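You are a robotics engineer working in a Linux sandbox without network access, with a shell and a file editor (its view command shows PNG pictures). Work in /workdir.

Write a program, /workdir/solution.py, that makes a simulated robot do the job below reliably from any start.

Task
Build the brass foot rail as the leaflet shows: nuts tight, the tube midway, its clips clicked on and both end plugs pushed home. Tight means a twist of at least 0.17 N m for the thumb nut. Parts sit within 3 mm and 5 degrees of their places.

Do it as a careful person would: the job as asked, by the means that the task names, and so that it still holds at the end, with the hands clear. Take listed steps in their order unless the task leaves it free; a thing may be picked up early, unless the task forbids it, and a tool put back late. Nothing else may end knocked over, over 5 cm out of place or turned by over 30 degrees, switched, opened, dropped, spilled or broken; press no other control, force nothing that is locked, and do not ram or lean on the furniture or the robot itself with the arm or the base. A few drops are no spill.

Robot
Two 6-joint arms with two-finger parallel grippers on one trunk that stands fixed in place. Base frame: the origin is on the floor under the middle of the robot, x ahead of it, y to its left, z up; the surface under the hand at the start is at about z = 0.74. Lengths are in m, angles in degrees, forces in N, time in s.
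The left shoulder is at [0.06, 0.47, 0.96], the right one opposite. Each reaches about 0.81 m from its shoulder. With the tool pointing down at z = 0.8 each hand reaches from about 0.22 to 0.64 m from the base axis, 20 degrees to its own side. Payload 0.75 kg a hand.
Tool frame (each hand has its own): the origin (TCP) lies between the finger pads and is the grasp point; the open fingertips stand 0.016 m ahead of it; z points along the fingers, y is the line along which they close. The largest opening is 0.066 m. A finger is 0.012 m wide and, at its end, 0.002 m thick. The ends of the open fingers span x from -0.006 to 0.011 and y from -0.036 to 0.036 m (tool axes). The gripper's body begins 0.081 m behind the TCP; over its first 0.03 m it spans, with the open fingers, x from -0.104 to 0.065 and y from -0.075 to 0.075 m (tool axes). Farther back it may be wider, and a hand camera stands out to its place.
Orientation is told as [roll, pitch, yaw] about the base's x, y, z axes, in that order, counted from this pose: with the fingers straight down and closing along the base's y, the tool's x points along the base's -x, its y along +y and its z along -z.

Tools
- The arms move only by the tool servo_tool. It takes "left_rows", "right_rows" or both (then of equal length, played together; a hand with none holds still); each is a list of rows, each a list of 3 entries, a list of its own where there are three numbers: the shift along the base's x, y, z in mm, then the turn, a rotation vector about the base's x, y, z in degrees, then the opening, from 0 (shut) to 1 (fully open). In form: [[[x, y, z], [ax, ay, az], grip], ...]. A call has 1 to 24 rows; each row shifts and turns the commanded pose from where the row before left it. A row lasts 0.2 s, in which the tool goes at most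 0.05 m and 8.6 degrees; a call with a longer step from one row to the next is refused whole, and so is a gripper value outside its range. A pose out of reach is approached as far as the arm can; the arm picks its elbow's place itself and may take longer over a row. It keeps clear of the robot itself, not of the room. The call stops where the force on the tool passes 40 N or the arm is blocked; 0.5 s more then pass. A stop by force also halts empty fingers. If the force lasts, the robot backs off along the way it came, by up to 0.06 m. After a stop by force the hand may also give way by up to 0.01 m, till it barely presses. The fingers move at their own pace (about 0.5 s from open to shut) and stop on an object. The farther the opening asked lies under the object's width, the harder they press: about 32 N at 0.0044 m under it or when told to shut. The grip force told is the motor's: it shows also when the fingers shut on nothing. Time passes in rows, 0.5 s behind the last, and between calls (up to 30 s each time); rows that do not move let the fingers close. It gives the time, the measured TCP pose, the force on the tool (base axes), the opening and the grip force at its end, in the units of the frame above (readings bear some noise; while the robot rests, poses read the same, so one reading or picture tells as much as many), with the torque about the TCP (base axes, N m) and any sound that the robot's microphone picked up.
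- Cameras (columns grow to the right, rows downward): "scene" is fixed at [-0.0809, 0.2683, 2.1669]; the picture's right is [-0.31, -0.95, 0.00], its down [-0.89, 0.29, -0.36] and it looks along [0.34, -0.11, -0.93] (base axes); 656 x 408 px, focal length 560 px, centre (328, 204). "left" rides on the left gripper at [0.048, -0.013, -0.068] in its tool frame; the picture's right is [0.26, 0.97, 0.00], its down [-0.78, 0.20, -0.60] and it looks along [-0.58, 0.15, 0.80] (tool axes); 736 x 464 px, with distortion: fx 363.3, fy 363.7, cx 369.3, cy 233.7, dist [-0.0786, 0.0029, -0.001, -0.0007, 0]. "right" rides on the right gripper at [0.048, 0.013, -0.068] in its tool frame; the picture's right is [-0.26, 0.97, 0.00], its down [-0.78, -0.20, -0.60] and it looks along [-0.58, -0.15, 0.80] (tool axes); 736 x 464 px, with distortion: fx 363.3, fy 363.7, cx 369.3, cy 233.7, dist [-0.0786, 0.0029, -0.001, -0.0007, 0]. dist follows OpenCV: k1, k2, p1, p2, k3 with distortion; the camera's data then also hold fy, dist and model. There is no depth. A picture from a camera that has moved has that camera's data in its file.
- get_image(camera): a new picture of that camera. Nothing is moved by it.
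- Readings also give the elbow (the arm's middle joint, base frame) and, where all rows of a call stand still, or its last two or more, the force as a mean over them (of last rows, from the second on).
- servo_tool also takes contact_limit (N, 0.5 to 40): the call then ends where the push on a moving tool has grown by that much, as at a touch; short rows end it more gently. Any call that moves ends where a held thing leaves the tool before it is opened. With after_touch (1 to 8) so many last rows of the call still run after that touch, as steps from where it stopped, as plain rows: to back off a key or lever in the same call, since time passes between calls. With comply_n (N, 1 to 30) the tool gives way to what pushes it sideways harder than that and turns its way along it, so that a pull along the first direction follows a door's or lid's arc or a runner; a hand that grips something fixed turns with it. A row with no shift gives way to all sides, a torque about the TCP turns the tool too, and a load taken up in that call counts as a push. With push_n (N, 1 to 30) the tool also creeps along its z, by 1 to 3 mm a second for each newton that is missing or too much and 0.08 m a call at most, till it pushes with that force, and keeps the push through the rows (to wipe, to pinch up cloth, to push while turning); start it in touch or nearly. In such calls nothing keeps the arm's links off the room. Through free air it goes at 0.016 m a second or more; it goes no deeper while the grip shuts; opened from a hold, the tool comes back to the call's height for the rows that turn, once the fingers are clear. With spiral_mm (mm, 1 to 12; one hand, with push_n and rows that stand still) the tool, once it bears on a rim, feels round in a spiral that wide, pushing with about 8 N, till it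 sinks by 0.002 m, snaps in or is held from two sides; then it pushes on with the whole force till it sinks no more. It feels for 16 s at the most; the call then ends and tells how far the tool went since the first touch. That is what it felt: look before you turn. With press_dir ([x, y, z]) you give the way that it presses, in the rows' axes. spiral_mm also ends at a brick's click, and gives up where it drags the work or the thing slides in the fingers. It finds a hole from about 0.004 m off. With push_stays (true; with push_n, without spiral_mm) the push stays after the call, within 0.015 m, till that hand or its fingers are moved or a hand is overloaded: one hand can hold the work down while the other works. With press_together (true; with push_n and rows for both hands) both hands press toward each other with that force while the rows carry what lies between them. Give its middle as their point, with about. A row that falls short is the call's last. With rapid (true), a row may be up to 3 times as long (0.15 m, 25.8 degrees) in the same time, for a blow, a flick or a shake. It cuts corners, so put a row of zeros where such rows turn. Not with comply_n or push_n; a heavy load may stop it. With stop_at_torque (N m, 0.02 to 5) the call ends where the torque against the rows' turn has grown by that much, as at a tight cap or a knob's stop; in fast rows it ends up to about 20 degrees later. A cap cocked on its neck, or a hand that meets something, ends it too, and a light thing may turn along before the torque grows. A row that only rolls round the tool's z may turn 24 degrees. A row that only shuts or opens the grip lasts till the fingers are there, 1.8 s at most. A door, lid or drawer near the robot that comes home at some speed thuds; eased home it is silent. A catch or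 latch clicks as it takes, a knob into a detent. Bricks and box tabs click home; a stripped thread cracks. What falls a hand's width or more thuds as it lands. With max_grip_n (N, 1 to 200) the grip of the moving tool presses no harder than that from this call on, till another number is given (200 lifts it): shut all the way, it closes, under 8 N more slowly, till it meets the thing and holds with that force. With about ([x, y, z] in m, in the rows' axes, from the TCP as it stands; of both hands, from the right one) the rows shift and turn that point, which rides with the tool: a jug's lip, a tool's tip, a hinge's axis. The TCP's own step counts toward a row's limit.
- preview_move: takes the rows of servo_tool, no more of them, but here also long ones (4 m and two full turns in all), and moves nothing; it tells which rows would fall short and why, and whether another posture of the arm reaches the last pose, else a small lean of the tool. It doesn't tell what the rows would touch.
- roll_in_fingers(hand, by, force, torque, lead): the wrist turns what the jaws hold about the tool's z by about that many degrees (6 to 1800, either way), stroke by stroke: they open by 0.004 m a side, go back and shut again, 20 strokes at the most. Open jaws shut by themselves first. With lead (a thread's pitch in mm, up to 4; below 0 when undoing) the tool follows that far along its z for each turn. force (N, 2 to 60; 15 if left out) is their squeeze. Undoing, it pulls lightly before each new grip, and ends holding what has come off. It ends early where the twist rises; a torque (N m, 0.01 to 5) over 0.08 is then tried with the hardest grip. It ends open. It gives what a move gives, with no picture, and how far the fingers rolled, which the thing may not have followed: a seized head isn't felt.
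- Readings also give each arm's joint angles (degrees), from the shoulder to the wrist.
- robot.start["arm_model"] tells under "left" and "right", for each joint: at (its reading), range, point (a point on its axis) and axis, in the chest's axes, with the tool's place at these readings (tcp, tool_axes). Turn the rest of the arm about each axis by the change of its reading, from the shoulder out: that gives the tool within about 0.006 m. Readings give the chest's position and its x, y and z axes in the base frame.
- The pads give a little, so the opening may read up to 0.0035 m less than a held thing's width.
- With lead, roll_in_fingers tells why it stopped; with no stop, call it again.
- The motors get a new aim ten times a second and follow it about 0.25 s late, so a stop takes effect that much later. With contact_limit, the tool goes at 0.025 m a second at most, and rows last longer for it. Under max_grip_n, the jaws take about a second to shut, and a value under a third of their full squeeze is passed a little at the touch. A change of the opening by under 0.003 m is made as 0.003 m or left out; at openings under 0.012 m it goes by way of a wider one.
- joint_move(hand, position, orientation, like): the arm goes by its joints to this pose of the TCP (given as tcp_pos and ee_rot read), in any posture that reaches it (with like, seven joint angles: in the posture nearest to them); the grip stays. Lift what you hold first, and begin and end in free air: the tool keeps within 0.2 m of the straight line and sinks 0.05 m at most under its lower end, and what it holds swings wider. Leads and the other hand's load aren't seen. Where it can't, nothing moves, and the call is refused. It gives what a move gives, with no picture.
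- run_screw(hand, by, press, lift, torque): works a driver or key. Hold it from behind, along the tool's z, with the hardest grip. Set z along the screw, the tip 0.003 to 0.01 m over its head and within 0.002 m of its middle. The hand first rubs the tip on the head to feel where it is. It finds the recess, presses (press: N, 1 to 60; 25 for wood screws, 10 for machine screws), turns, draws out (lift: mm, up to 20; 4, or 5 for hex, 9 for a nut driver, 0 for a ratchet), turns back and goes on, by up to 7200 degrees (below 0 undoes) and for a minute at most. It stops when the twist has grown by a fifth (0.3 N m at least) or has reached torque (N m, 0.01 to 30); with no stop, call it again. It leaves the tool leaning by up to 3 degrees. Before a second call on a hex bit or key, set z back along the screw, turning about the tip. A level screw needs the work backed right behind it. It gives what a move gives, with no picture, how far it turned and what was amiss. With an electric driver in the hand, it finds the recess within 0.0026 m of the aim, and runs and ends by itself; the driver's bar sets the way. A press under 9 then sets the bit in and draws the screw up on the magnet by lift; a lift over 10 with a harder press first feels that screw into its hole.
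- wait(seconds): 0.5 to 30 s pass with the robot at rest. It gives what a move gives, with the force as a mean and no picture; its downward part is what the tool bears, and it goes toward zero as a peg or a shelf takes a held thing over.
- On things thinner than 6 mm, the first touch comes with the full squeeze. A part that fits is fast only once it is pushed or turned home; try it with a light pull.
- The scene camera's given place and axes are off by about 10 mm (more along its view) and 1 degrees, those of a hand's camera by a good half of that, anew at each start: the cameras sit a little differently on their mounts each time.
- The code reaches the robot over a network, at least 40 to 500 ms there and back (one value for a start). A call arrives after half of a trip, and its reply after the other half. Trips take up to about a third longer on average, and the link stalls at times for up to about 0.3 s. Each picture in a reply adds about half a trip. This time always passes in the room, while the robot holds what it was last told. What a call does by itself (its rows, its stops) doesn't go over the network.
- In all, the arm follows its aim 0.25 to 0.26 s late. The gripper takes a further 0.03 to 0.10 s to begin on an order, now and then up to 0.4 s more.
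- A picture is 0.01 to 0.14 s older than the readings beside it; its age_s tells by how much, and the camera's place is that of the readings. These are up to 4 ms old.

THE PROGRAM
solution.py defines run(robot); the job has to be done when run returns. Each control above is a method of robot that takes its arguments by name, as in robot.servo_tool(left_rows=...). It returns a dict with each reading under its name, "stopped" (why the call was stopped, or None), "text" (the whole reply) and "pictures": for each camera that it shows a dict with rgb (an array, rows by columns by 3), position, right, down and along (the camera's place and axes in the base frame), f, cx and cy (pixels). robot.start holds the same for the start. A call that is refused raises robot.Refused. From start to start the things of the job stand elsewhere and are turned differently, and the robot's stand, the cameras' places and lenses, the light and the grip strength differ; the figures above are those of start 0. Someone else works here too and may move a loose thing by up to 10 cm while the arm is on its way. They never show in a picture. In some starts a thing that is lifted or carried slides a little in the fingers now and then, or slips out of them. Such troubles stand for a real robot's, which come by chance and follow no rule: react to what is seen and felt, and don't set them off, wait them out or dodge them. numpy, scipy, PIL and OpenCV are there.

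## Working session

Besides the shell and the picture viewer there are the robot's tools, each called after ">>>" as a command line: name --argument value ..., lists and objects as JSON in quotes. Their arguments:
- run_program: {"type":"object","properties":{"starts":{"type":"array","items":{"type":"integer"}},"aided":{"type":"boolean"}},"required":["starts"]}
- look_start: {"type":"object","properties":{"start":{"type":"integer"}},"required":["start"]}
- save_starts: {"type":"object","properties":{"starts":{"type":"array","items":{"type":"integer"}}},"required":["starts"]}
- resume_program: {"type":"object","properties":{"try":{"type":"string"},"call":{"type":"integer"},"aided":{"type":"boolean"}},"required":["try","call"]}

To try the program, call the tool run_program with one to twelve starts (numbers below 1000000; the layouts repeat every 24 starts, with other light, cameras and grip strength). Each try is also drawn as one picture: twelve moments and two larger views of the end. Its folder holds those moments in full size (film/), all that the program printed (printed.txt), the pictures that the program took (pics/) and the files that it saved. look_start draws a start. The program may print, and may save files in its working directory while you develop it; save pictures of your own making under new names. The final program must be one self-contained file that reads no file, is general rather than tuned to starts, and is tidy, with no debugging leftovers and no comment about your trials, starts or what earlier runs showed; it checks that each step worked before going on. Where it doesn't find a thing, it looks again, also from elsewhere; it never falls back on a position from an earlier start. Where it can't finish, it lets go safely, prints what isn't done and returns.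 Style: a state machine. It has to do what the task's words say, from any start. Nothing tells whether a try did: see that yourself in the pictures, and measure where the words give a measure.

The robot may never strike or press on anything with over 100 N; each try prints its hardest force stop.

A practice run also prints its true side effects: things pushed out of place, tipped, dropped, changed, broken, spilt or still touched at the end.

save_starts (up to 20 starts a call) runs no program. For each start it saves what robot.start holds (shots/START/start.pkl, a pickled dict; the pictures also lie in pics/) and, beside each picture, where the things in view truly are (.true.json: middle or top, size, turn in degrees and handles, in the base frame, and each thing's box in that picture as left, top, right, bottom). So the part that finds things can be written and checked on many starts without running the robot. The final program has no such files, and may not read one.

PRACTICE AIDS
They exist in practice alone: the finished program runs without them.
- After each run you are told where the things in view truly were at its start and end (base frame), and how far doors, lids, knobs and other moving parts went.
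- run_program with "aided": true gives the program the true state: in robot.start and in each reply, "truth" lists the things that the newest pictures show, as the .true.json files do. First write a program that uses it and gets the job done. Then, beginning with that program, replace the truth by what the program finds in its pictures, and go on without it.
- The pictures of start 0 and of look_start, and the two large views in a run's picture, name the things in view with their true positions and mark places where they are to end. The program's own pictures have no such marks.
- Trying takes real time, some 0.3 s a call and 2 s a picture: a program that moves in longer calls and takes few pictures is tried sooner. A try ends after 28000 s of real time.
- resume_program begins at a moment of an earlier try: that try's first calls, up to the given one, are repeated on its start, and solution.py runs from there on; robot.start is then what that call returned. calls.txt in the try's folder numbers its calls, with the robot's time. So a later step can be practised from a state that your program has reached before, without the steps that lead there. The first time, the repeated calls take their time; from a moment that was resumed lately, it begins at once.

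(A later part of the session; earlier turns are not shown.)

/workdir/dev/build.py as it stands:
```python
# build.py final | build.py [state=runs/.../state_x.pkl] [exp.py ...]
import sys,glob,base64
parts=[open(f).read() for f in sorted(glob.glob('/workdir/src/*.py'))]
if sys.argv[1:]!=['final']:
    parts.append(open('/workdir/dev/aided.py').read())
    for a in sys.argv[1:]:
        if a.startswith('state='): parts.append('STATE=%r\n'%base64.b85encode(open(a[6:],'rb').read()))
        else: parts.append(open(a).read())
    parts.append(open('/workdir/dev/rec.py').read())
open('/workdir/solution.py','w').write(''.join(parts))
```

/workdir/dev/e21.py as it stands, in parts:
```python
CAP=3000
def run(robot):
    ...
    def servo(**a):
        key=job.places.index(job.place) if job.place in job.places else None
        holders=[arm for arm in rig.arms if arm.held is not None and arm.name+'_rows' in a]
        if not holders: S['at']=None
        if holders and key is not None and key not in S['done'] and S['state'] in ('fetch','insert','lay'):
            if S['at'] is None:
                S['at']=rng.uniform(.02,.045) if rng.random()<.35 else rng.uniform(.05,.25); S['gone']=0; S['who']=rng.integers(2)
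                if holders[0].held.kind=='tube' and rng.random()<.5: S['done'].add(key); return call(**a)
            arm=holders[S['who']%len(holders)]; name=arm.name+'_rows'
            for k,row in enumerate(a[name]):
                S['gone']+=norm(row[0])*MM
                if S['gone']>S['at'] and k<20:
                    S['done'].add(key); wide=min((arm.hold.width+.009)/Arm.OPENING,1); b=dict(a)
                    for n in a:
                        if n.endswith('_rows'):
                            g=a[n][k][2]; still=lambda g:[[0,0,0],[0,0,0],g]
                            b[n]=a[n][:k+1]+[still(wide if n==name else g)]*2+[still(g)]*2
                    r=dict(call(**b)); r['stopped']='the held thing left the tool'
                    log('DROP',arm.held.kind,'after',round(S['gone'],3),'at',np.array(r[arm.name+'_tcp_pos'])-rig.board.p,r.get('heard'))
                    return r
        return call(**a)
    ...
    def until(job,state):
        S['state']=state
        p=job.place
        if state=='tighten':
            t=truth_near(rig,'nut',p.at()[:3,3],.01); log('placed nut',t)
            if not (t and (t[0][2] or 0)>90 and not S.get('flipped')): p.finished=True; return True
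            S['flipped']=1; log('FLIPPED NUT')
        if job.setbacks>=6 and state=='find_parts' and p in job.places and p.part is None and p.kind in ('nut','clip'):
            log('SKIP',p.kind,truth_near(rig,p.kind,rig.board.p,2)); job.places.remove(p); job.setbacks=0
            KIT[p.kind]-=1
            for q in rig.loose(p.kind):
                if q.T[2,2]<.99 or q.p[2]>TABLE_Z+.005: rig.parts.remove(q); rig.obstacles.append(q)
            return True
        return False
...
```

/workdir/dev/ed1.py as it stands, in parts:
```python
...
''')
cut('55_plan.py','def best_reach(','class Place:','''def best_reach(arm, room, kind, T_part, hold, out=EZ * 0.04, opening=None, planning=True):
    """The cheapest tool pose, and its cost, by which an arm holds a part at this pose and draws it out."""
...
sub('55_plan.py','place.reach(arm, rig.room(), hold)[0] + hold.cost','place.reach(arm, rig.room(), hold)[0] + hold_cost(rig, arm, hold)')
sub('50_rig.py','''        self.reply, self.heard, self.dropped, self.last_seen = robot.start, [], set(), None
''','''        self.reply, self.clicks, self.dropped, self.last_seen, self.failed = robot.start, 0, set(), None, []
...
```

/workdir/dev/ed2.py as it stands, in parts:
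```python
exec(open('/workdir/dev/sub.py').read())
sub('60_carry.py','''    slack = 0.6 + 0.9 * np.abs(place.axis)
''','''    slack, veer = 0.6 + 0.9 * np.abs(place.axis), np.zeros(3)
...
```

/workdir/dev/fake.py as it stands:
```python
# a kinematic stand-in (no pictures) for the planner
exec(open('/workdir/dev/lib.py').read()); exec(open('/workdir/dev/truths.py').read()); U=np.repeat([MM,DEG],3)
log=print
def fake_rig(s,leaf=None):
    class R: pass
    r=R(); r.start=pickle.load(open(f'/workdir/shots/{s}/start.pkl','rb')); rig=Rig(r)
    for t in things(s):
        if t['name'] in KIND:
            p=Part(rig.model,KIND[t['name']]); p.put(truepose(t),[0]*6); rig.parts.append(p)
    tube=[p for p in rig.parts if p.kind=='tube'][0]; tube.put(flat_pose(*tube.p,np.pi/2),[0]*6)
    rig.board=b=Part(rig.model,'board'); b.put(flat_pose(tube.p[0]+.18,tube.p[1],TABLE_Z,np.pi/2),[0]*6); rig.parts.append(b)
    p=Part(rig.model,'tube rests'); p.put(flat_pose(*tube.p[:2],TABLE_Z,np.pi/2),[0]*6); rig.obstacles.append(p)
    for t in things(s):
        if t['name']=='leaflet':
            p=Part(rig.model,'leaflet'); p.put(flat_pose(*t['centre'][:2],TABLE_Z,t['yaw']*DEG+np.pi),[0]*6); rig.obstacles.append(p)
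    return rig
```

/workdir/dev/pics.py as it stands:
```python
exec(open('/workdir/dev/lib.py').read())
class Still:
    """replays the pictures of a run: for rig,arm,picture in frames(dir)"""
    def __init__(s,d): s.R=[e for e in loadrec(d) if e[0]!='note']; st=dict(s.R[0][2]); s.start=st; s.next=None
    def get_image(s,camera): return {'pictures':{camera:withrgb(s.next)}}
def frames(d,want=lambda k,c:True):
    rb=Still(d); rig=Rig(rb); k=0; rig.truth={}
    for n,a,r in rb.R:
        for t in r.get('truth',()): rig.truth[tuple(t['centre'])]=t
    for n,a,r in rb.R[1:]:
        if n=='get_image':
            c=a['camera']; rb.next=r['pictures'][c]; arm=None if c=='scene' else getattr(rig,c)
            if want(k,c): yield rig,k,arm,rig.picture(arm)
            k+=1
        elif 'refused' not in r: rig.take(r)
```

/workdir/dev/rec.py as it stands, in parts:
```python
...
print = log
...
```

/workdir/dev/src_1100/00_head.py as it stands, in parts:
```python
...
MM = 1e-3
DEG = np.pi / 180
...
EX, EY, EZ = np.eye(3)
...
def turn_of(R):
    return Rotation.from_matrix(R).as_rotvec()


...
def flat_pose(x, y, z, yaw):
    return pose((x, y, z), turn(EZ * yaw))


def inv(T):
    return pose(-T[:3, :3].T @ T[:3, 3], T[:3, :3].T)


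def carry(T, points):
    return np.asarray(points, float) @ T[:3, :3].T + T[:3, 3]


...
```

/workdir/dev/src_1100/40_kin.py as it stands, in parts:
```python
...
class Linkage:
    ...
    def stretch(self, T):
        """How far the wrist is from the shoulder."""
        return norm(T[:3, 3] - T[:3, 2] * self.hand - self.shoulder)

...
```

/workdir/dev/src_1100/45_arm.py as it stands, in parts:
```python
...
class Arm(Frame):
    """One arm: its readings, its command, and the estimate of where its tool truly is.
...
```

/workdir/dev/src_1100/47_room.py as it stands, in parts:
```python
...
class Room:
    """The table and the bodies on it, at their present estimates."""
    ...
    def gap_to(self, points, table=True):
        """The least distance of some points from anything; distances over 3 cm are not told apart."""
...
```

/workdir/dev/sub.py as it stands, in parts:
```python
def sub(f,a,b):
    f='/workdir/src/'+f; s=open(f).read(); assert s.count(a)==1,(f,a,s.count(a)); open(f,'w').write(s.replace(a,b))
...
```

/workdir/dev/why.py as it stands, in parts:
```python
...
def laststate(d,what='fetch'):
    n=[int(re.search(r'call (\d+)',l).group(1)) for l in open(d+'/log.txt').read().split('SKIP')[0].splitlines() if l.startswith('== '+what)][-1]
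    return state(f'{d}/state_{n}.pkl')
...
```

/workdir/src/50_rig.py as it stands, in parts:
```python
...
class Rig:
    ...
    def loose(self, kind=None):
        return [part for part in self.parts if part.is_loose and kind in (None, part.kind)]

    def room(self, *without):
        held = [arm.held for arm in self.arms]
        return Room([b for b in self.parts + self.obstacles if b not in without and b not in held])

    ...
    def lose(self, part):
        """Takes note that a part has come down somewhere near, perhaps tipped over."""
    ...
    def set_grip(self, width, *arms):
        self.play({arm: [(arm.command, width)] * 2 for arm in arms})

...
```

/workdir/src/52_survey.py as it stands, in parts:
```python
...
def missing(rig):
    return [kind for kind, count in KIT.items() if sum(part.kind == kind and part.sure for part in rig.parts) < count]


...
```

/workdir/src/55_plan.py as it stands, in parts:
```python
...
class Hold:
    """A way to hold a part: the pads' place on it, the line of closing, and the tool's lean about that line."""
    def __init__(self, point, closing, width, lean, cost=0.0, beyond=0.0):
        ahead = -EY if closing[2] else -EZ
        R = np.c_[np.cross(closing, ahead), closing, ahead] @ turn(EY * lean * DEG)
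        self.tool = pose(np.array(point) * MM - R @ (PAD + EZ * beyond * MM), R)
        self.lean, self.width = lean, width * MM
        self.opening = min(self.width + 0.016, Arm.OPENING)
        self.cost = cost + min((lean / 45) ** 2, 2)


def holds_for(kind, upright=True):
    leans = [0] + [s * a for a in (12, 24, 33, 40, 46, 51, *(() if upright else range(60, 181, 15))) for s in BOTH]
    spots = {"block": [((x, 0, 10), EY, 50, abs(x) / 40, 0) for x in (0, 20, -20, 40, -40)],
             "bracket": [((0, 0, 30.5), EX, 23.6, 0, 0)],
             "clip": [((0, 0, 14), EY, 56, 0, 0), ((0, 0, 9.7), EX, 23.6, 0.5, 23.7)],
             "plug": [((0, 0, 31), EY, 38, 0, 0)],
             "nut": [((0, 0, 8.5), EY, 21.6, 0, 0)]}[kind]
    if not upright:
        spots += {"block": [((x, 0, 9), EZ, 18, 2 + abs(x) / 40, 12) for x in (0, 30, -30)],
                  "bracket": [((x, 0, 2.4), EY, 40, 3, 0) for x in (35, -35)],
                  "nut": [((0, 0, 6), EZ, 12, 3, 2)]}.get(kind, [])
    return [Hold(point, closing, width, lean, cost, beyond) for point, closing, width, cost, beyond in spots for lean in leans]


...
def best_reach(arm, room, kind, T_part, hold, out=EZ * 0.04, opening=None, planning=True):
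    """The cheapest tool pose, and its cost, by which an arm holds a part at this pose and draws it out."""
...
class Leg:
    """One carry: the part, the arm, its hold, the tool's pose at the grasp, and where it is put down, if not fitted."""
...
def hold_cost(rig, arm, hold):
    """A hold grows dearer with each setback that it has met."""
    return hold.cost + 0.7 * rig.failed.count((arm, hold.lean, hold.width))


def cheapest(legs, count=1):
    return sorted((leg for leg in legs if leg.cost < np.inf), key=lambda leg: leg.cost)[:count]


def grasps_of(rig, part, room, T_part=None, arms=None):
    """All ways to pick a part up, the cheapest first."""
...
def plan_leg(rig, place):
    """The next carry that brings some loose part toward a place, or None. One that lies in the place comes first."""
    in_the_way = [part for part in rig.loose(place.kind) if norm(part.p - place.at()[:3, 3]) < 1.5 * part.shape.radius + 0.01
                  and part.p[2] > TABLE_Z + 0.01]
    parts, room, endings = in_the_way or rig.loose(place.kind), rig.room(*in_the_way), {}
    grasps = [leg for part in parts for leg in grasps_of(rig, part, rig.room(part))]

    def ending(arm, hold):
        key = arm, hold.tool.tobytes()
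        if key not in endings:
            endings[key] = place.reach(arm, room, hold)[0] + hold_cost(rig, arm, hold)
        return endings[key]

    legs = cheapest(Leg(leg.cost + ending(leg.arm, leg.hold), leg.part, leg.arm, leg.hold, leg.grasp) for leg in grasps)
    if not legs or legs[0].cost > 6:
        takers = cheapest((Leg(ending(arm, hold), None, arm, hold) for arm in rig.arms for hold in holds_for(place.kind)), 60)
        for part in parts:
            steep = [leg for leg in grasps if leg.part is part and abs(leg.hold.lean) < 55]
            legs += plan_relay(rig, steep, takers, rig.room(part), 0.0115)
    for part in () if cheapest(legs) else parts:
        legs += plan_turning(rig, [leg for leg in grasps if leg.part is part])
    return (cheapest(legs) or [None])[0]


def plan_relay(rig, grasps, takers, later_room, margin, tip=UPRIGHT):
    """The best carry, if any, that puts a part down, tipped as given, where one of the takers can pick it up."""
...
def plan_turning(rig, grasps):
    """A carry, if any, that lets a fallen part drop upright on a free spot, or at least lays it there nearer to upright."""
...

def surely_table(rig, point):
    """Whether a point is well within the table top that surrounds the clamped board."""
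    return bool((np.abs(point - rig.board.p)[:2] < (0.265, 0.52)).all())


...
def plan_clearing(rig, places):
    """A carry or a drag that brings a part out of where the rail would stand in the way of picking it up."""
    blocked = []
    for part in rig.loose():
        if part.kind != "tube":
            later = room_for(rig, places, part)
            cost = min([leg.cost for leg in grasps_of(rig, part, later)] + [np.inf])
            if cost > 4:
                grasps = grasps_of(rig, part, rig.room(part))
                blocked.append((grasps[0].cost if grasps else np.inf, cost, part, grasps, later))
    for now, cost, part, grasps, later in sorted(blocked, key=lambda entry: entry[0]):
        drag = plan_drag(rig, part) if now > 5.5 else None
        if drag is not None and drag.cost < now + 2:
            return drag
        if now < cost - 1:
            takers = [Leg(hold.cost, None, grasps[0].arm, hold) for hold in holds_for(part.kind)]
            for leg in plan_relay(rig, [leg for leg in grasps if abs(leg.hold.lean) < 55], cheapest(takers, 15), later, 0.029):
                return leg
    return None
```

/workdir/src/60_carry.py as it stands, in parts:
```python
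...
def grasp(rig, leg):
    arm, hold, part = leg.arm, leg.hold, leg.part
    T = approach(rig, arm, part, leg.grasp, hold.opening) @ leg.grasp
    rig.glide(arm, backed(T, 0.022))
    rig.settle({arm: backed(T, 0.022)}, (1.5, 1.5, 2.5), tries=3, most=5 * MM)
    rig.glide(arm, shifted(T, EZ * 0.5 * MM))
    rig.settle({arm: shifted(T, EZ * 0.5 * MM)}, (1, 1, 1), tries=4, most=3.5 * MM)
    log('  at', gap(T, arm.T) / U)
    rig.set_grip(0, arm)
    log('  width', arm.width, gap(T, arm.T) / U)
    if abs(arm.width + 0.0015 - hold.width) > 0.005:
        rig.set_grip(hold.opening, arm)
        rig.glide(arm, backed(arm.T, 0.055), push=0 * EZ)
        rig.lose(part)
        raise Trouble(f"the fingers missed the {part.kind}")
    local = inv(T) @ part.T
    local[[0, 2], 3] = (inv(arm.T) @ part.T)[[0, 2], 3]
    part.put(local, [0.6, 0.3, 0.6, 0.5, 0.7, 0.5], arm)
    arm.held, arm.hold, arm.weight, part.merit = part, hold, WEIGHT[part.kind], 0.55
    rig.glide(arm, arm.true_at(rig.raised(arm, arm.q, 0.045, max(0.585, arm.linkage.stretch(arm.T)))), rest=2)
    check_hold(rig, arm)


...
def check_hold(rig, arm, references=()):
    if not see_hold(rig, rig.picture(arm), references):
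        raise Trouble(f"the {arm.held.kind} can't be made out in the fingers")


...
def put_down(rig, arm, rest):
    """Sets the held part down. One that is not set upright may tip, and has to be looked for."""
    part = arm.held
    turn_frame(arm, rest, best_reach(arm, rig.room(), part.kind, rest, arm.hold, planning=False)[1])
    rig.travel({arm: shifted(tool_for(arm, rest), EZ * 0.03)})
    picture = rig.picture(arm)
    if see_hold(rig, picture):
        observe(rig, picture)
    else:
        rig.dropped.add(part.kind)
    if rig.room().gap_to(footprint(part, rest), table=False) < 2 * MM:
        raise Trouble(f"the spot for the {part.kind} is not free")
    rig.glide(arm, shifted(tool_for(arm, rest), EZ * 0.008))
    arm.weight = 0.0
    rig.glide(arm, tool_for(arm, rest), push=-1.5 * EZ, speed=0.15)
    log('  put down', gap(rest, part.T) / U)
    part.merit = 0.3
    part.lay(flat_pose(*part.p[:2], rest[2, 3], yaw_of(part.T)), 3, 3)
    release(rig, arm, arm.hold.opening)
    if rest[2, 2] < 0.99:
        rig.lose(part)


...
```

```bash
cd /workdir; cat > /tmp/ed.py <<'E'
exec(open('/workdir/dev/sub.py').read())
sub('50_rig.py','''    def room(self, *without):''','''    def ready(self, kind=None):
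        return [part for part in self.loose(kind) if part.sure]

    def room(self, *without):''')
sub('55_plan.py','''        self.cost = cost + min((lean / 45) ** 2, 2)
''','''        self.cost, self.rough = cost + min((lean / 45) ** 2, 2), False
''')
sub('55_plan.py','''                  "nut": [((0, 0, 6), EZ, 12, 3, 2)]}.get(kind, [])''','''                  "clip": [((0, 0, 31.8), EZ, 4.9, 3, 4)], "nut": [((0, 0, 6), EZ, 12, 3, 2)]}.get(kind, [])''')
sub('55_plan.py','''    in_the_way = [part for part in rig.loose(place.kind) if''','''    in_the_way = [part for part in rig.ready(place.kind) if''')
sub('55_plan.py','''in_the_way or rig.loose(place.kind), rig''','''in_the_way or rig.ready(place.kind), rig''')
sub('55_plan.py','''        legs += plan_turning(rig, [leg for leg in grasps if leg.part is part])
''','''        legs += plan_turning(rig, [leg for leg in grasps if leg.part is part]) or plan_grab(rig, part)
''')
sub('55_plan.py','''def surely_table(rig, point):''','''def plan_grab(rig, part):
    """A carry, if any, that takes a hemmed-in part to a free spot, gripped roughly from whichever side has room."""
    room, grabs = rig.room(part), []
    for yaw, lean, rise in itertools.product(range(0, 360, 15), range(-48, 49, 12), (3, 7)):
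        frame = flat_pose(*carry(part.T, part.shape.middle), yaw * DEG)
        across = carry(inv(frame) @ part.T, part.shape.hull)[:, 1] / MM
        hold = Hold((0, (across.max() + across.min()) / 2, rise), EY, np.ptp(across), lean, rise / 4)
        hold.tool, hold.opening, hold.rough = inv(part.T) @ frame @ hold.tool, hold.width + 0.008, True
        for arm in rig.arms if hold.opening < Arm.OPENING else ():
            cost, T = best_reach(arm, room, None, part.T, hold)
            grabs.append(Leg(cost + hold_cost(rig, arm, hold), part, arm, hold, T))
    takers = [Leg(hold.cost, None, arm, hold) for arm in rig.arms for hold in holds_for(part.kind, False)]
    return plan_relay(rig, cheapest(grabs, 12), cheapest(takers, len(takers)), room, 0.029, turn_of(part.T[:3, :3]) / DEG)


def surely_table(rig, point):''')
sub('55_plan.py','''    for part in rig.loose():
        if part.kind != "tube":''','''    for part in rig.ready():
        if part.kind != "tube":''')
sub('60_carry.py','''    if abs(arm.width + 0.0015 - hold.width) > 0.005:
        rig.set_grip(hold.opening, arm)''','''    if hold.rough and arm.width > 0.009:
        hold.width = arm.width + 0.0015
    if abs(arm.width + 0.0015 - hold.width) > min(0.005, hold.width / 2):
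        rig.set_grip(hold.opening, arm)''')
sub('60_carry.py','''max(0.585, arm.linkage.stretch(arm.T)))), rest=2)
    check_hold(rig, arm)''','''max(0.585, arm.linkage.stretch(arm.T)))), rest=2)
    if not hold.rough:
        check_hold(rig, arm)''')
sub('60_carry.py','''    if rest[2, 2] < 0.99:
        rig.lose(part)''','''    if rest[2, 2] < 0.99 or arm.hold.rough:
        rig.lose(part)''')
E
python3 /tmp/ed.py
cat > dev/t50.py <<'E'
exec(open('/workdir/dev/why.py').read().split("if __name__")[0])
for a in sys.argv[1:]:
    r,s=a.split(':')
    job,st=laststate(f'runs/{r}_start{s}'); rig=job.rig; kind=job.place.kind; rig.phantoms=[]
    for q in [q for q in rig.obstacles if q.kind==kind]: rig.obstacles.remove(q); rig.parts.append(q)
    for q in rig.parts+rig.obstacles: q.sure=True
    print('---',s,kind,'board',rig.board.p.round(3))
    for p in rig.loose(kind):
        if p.stands_on_table: continue
        g=grasps_of(rig,p,rig.room(p)); t=time.time(); l=plan_grab(rig,p)
        print('  ',(p.p*1e3).round(),p.T[:3,2].round(2),sorted((round(Room([b]).gap_to(carry(p.T,p.shape.hull),False)*1e3),b.kind) for b in rig.parts+rig.obstacles if b is not p)[:2],len(g),'grab',[(x.arm.name,x.hold.lean,round(x.hold.width*1e3),round(x.cost,1),x.rest[:3,3].round(2)) for x in l],round(time.time()-t,1))
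E
OMP_NUM_THREADS=1 python3 dev/t50.py 034:17 035:20 035:21 035:22 035:23 035:17 035:9 035:1 035:7 035:13 035:6 035:12
```

```text
--- 17 nut board [0.52 0.07 0.74]
   [562. 336. 750.] [ 0.04 -1.    0.01] [(26, 'board'), (30, 'block')] 48 grab [('left', 0, 13, 4.9, array([0.5 , 0.36, 0.75]))] 3.7
--- 20 nut board [0.52 0.07 0.74]
   [565. 243. 768.] [ 0.52  0.15 -0.84] [(-7, 'board'), (13, 'block')] 0 grab [('left', 0, 23, np.float64(6.0), array([0.42, 0.21, 0.76]))] 2.8
--- 21 clip board [0.51 0.07 0.74]
   [343. 167. 752.] [-1.   -0.08  0.06] [(-1, 'tube rests'), (30, 'block')] 19 grab [('left', 0, 40, 4.8, array([0.38, 0.15, 0.75]))] 1.7
--- 22 nut board [0.52 0.07 0.74]
   [441. -68. 752.] [0.83 0.55 0.01] [(4, 'board'), (30, 'block')] 0 grab [('right', -12, 24, np.float64(5.9), array([0.25, 0.  , 0.75]))] 6.4
--- 23 nut board [0.52 0.07 0.74]
   [ 521. -109.  804.] [-0.61 -0.49  0.62] [(1, 'board'), (11, 'bracket')] 18 grab [('right', -12, 24, np.float64(4.3), array([ 0.26, -0.03,  0.75]))] 5.2
--- 17 nut board [0.52 0.07 0.74]
   [ 618. -226.  743.] [ 0.95  0.28 -0.11] [(30, 'block'), (30, 'block')] 0 grab [('right', -12, 22, np.float64(6.6), array([0.26, 0.  , 0.75]))] 6.3
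--- 9 nut board [0.46 0.01 0.74]
   [427. -68. 772.] [ 0.99 -0.09 -0.08] [(-4, 'block'), (-1, 'board')] 0 grab [] 0.8
--- 1 nut board [ 0.51 -0.14  0.74]
   [514. -49. 786.] [-0.01 -0.    1.  ] [(-2, 'board'), (0, 'bracket')] 0 grab [('right', 24, 22, np.float64(6.0), array([ 0.25, -0.03,  0.74]))] 6.6
--- 7 nut board [ 0.58 -0.08  0.74]
   [555.  50. 789.] [0.48 0.55 0.69] [(-9, 'bracket'), (2, 'block')] 0 grab [] 0.3
--- 13 nut board [0.57 0.07 0.74]
   [499.  99. 752.] [ 0.76  0.65 -0.04] [(0, 'board'), (30, 'block')] 0 grab [('left', -12, 24, np.float64(6.0), array([0.46, 0.27, 0.75]))] 3.6
--- 6 nut board [0.57 0.02 0.74]
   [ 663. -136.  753.] [ 0.61 -0.79 -0.1 ] [(30, 'block'), (30, 'block')] 0 grab [('right', -36, 19, np.float64(7.7), array([0.31, 0.  , 0.75]))] 2.7
--- 12 nut board [ 0.51 -0.13  0.74]
   [496. -32. 788.] [ 0.71 -0.64  0.31] [(-3, 'block'), (-2, 'bracket')] 0 grab [('right', 24, 23, np.float64(7.8), array([ 0.25, -0.03,  0.75]))] 4.6
```

```bash
cd /workdir; cat dev/t28.py; echo ----; cat dev/t40.py; echo ----; cat dev/lib.py | head -40
```

```text
exec(open('/workdir/dev/pics.py').read())
U=np.repeat([MM,DEG],3); V='-v' in sys.argv
truth_near=lambda *a:""
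def log(*a):
    if V: print(*a)
def report(rig):
    T=[t for t in rig.truth.values() if t['name'] in KIND]; tb=[t for t in T if t['name']=='brass tube'][0]
    out=f'board {(rig.board.p[:2]-np.array(tb["centre"][:2])-[.18,0])*1e3} {yaw_of(rig.board.T)/DEG:.1f} |'; used=set(); E=[]
    for t in T:
        P=[p for p in rig.parts if p.kind==KIND[t['name']] and norm(p.p[:2]-t['centre'][:2])<.03]
        if not P: out+=f' MISSING {t["name"]} {t["centre"]}'; continue
        p=min(P,key=lambda p:norm(p.p[:2]-t['centre'][:2])); used.add(p); dy=(yaw_of(p.T)-yaw_of(truepose(t))+np.pi/2)%np.pi-np.pi/2
        E.append(np.r_[(p.p[:2]-t['centre'][:2])*1e3,0 if p.kind in ROUND else dy/DEG])
    E=np.array(E); out+=f' mean {E.mean(0)} max {np.abs(E-E.mean(0)).max(0)}'
    for p in rig.loose():
        if p not in used: out+=f' EXTRA {p.kind} {p.p} {p.merit:.2f}'
    for p in rig.obstacles[1:]:
        t=[t for t in rig.truth.values() if t['name']=='leaflet']
        if t: out+=f' leaflet {(p.p[:2]-t[0]["centre"][:2])*1e3}'
    return out
for s in [a for a in sys.argv[1:] if a[0]!='-']:
    t0=time.time(); rb=Still(f'runs/028_start{s}'); rig=Rig(rb); rig.truth={}; P=[]
    for n,a,r in rb.R:
        for t in r.get('truth',()): rig.truth[tuple(t['centre'])]=t
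        if n=='get_image': P.append((last,a['camera'],r['pictures'][a['camera']]))
        elif 'refused' not in r: last=r
    rests=[(k,lying(k,rise=.012*(k=='tube'))) for k in KIT]
    def pic(k):
        r,c,rb.next=P[k]; rig.take(r); return rig.picture(getattr(rig,c))
    for k in (5,6):
        p=pic(k); a=p.camera.parent; log('fingers',a.name,np.round(list(rig.measure(p,a.fingers).values()),2),rig.model.x[a.camera.index]/U)
    rb.next=P[0][2]; find_from_above(rig,["board","tube","leaflet"])
    for k in (9,10,15,16,13,14,11,12,5,6,7,8):
        p=pic(k); log(k,p.camera.parent.name); observe(rig,p)
    print(s,report(rig),round(time.time()-t0))
----
# t40.py seed n: planner coverage for fallen parts
exec(open('/workdir/dev/fake.py').read())
import collections
rng=np.random.default_rng(int(sys.argv[1])); cases=[(k,t) for k in TIPS for t in TIPS[k]]+[('nut',(90,0,0)),('clip',(0,90,0)),('plug',(83,0,0)),('block',UPRIGHT),('bracket',UPRIGHT)]
for n in range(int(sys.argv[2])):
    s=rng.integers(24); kind,tip=cases[n%len(cases)]; rig=fake_rig(s); places=lay_out(rig); t0=time.time()
    target=[p for p in places if p.kind==kind]; target=target[rng.integers(len(target))]
    for place in places[:places.index(target)]:
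        part=rig.loose(place.kind)[0]; part.put(place.home,[0]*6,rig.board); place.part=part
    loose=rig.loose(kind); part=min(loose,key=lambda p:norm(p.p-target.at()[:3,3]))
    for p in loose:
        if p is not part: rig.forget(p)
    room=rig.room(part); a,b=part.p,target.at()[:3,3]
    for _ in range(200):
        xy=a+(b-a)*rng.uniform(.1,1)+rng.normal(0,.025,3); T=flat_pose(xy[0],xy[1],0,rng.uniform(0,6.3))@lying(kind,tip)
        T=let_down([q for q in rig.parts+rig.obstacles if q is not part and q.kind not in('leaflet','trunk')],part.shape,T)
        tilt=angle_between(T[2,:3],lying(kind,tip)[2,:3])/DEG
        if (2<tilt<25 if tip==UPRIGHT else tilt<1 and carry(T,part.shape.corners)[:,2].min()<TABLE_Z+.025): break
    part.put(T,[0]*6); out=f'{s:2d} {kind} {tip} at {(part.p-rig.board.p).round(3)} tilt {tilt:.0f}: '
    for i in range(5):
        leg=plan_leg(rig,target)
        if leg is None: out+='NONE grasps %d'%len(grasps_of(rig,part,rig.room(part))); break
        out+=f'{leg.arm.name[0]}{leg.hold.lean}w{leg.hold.width/MM:.0f}/{leg.cost:.0f}'
        if leg.rest is None: break
        t=np.arccos(leg.rest[2,2])/DEG; out+=f'>[{t:.0f}]'
        part.put(leg.rest if t>60 else flat_pose(*leg.rest[:2,3],TABLE_Z,yaw_of(leg.rest)) if t>1 else leg.rest,[0]*6)
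    else: out+=' LOOP'
    print(out,f't{time.time()-t0:.0f}',flush=True)
----
import glob,pickle,sys,time
for _f in sorted(glob.glob('/workdir/src/*.py')): exec(compile(open(_f).read(),_f,'exec'))
np.set_printoptions(suppress=True,linewidth=200,precision=2)
def campose(d): return pose(d['position'],Rotation.from_matrix(np.c_[d['right'],d['down'],d['along']]).as_matrix())
def draw(pic,outlines,sc=2,crop=None,rot=True):
    im=cv2.resize(pic.rgb[:,:,::-1].astype(np.uint8),None,fx=sc,fy=sc,interpolation=cv2.INTER_CUBIC)
    P=[]
    for o in outlines:
        if o.picture is not pic: continue
        px=o.now(); P.append(px)
        tr=getattr(o,'trust',o.weight)/o.weight
        for p,t in zip(px,tr):
            c=(0,255,0) if t>.5 else (0,0,255)
            cv2.circle(im,tuple(np.round(((p+.5)*sc-.5)*16).astype(int)),int(16*(.6 if sc<3 else 1)),c,-1,cv2.LINE_AA,4)
    if crop and P:
        P=np.vstack(P); c=((P.min(0)+P.max(0))/2*sc).astype(int)
        x=int(np.clip(c[0]-crop[0]//2,0,im.shape[1]-crop[0])); y=int(np.clip(c[1]-crop[1]//2,0,im.shape[0]-crop[1]))
        im=im[y:y+crop[1],x:x+crop[0]]
    return cv2.rotate(im,cv2.ROTATE_180) if rot else im
def grid(ims,cols,f='/workdir/v/a.png'):
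    ims=list(ims)
    while len(ims)%cols: ims.append(np.zeros_like(ims[0]))
    cv2.imwrite(f,np.vstack([np.hstack(ims[i:i+cols]) for i in range(0,len(ims),cols)]))
def colours(pic):
    g=np.stack(np.meshgrid(np.arange(4,pic.width,12),np.arange(4,pic.height,12)),-1).reshape(-1,2)
    T=pic.camera.T; d,s,_=cast([],T[:3,3],pic.rays(g)@T[:3,:3].T); pic.sort_colours(g[s==TABLE])
KIND={'oak block':'block','rail bracket':'bracket','brass tube':'tube','end plug':'plug','thumb nut':'nut','saddle clip':'clip'}
def truepose(t):
    k=KIND[t['name']]
    return flat_pose(t['centre'][0],t['centre'][1],t['foot_top_z'][0],t['yaw']*DEG+(np.pi/2 if k=='tube' else 0))

def toolpose(r,h): return pose(r[h+'_tcp_pos'],Rotation.from_euler('xyz',r[h+'_ee_rot'],degrees=True).as_matrix()@TOOL_DOWN)
def loadrec(d):
    out=[]; f=open(d+'/rec.pkl','rb')
    while True:
        try: out.append(pickle.load(f))
        except (EOFError,pickle.UnpicklingError): return out
def withrgb(d,n,c,p):
    import os
    return {**p,'rgb':cv2.imread(f'{d}/pics/{n:03d}_{c}.png')[:,:,::-1]}
```

```bash
cd /workdir; sed -i "s/        if p not in used: out+=f' EXTRA {p.kind} {p.p} {p.merit:.2f}'/        if p not in used: out+=f' EXTRA {p.kind} {p.p} {p.merit:.2f} {p.sure}'\n        elif not p.sure: out+=f' UNSURE {p.kind} {p.merit:.2f}'/" dev/t28.py
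export OMP_NUM_THREADS=1; (python3 dev/t28.py 46 47 36 34 28 37 > /tmp/a.txt 2>&1 & python3 dev/t28.py 31 42 24 35 25 43 > /tmp/b.txt 2>&1; wait); cat /tmp/a.txt /tmp/b.txt
```

```text
46 board [-1.03  2.4 ] 90.0 | mean [-1.08  2.99  0.01] max [0.81 1.35 0.45] leaflet [-1.62  2.24] 6
47 board [ 1.44 -2.19] 89.7 | mean [ 1.52 -1.46 -0.15] max [1.92 1.62 0.47] leaflet [ 1.77 -3.2 ] 6
36 board [3.94 3.32] 90.4 | mean [3.7  2.92 0.22] max [2.69 2.52 0.68] leaflet [3.35 4.71] 6
34 board [10.23  5.54] 90.0 | mean [10.    5.84 -0.12] max [1.17 1.48 0.69] leaflet [8.17 5.72] 7
28 board [-4.86  2.18] 90.4 | mean [-4.81  1.82  0.27] max [4.31 1.65 0.67] leaflet [-7.36  3.91] 7
37 board [ 6.81 -5.52] 89.3 | mean [ 6.61 -3.77 -0.38] max [6.25 3.28 0.92] leaflet [ 6.33 -7.69] 7
31 board [16.55  6.51] 90.6 | mean [17.01  5.96  0.34] max [5.44 3.57 0.68] leaflet [15.97  9.88] 6
42 board [7.79 0.64] 89.9 | mean [7.49 1.   0.06] max [1.38 1.98 0.31] leaflet [6.85 0.43] 7
24 board [ 4.49 -2.52] 89.7 | mean [ 4.6  -2.21 -0.19] max [3.59 1.99 0.65] leaflet [ 4.2  -3.03] 6
35 board [-0.24  7.11] 90.3 | mean [-0.4   6.81  0.13] max [2.68 2.44 0.57] leaflet [-0.35  8.43] 6
25 board [6.   1.42] 90.4 | mean [5.63 1.53 0.15] max [3.04 1.87 0.37] leaflet [5.64 3.15] 6
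43 board [7.06 0.63] 89.8 | mean [ 6.5   1.24 -0.08] max [2.29 1.75 0.67] leaflet [ 5.72 -0.06] 7
```

```bash
cd /workdir; python3 - <<'E'
s=open('dev/e21.py').read()
s=s.replace("CAP=3000","CAP=2300")
s=s.replace("if holders[0].held.kind=='tube' and rng.random()<.5:","if holders[0].held.kind=='tube' and rng.random()<.5 or holders[0].held.kind in ('block','bracket') and rng.random()<.85:")
s=s.replace("job.setbacks>=6 and","job.setbacks>=(3 if missing(rig) else 5) and")
s=s.replace("p.kind in ('nut','clip'):","p.kind in ('nut',):")
open('dev/e21.py','w').write(s)
E
python3 dev/lint.py; python3 dev/build.py dev/e21.py; cp -r src dev/src_1115
```

```text
unused local n in loft
unused local r in lathe
unused local h in lathe
unused local order in lathe
unused local stud in board_shape
unused local clear in edge_maps
unused local direction in edge_maps
unused local pixels in slopes
unused local J in slide
unused local c in finger_skin
unused local d in finger_skin
unused local held in room
unused local first in play
unused local longest in travel
unused local x in calibrate_cameras
unused local y in calibrate_cameras
unused local swing in calibrate_cameras
unused local x in survey
unused local y in survey
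unused local ahead in survey
unused local aside in survey
unused local distance in survey
unused local swing in survey
unused local arms in search
unused local swing in search
unused local x in search
unused local y in search
unused local leans in holds_for
unused local flips in likenesses
unused local arm in plan_turning
unused local fall in let_go
unused local clip in press_clip
unused local room in press_clip
unused local stances in press_clip
unused local room in plug_pushers
unused local found in find_board
undefined STATE in begin
unused globals ['_time']
unknown attrs {'reshape'}
```

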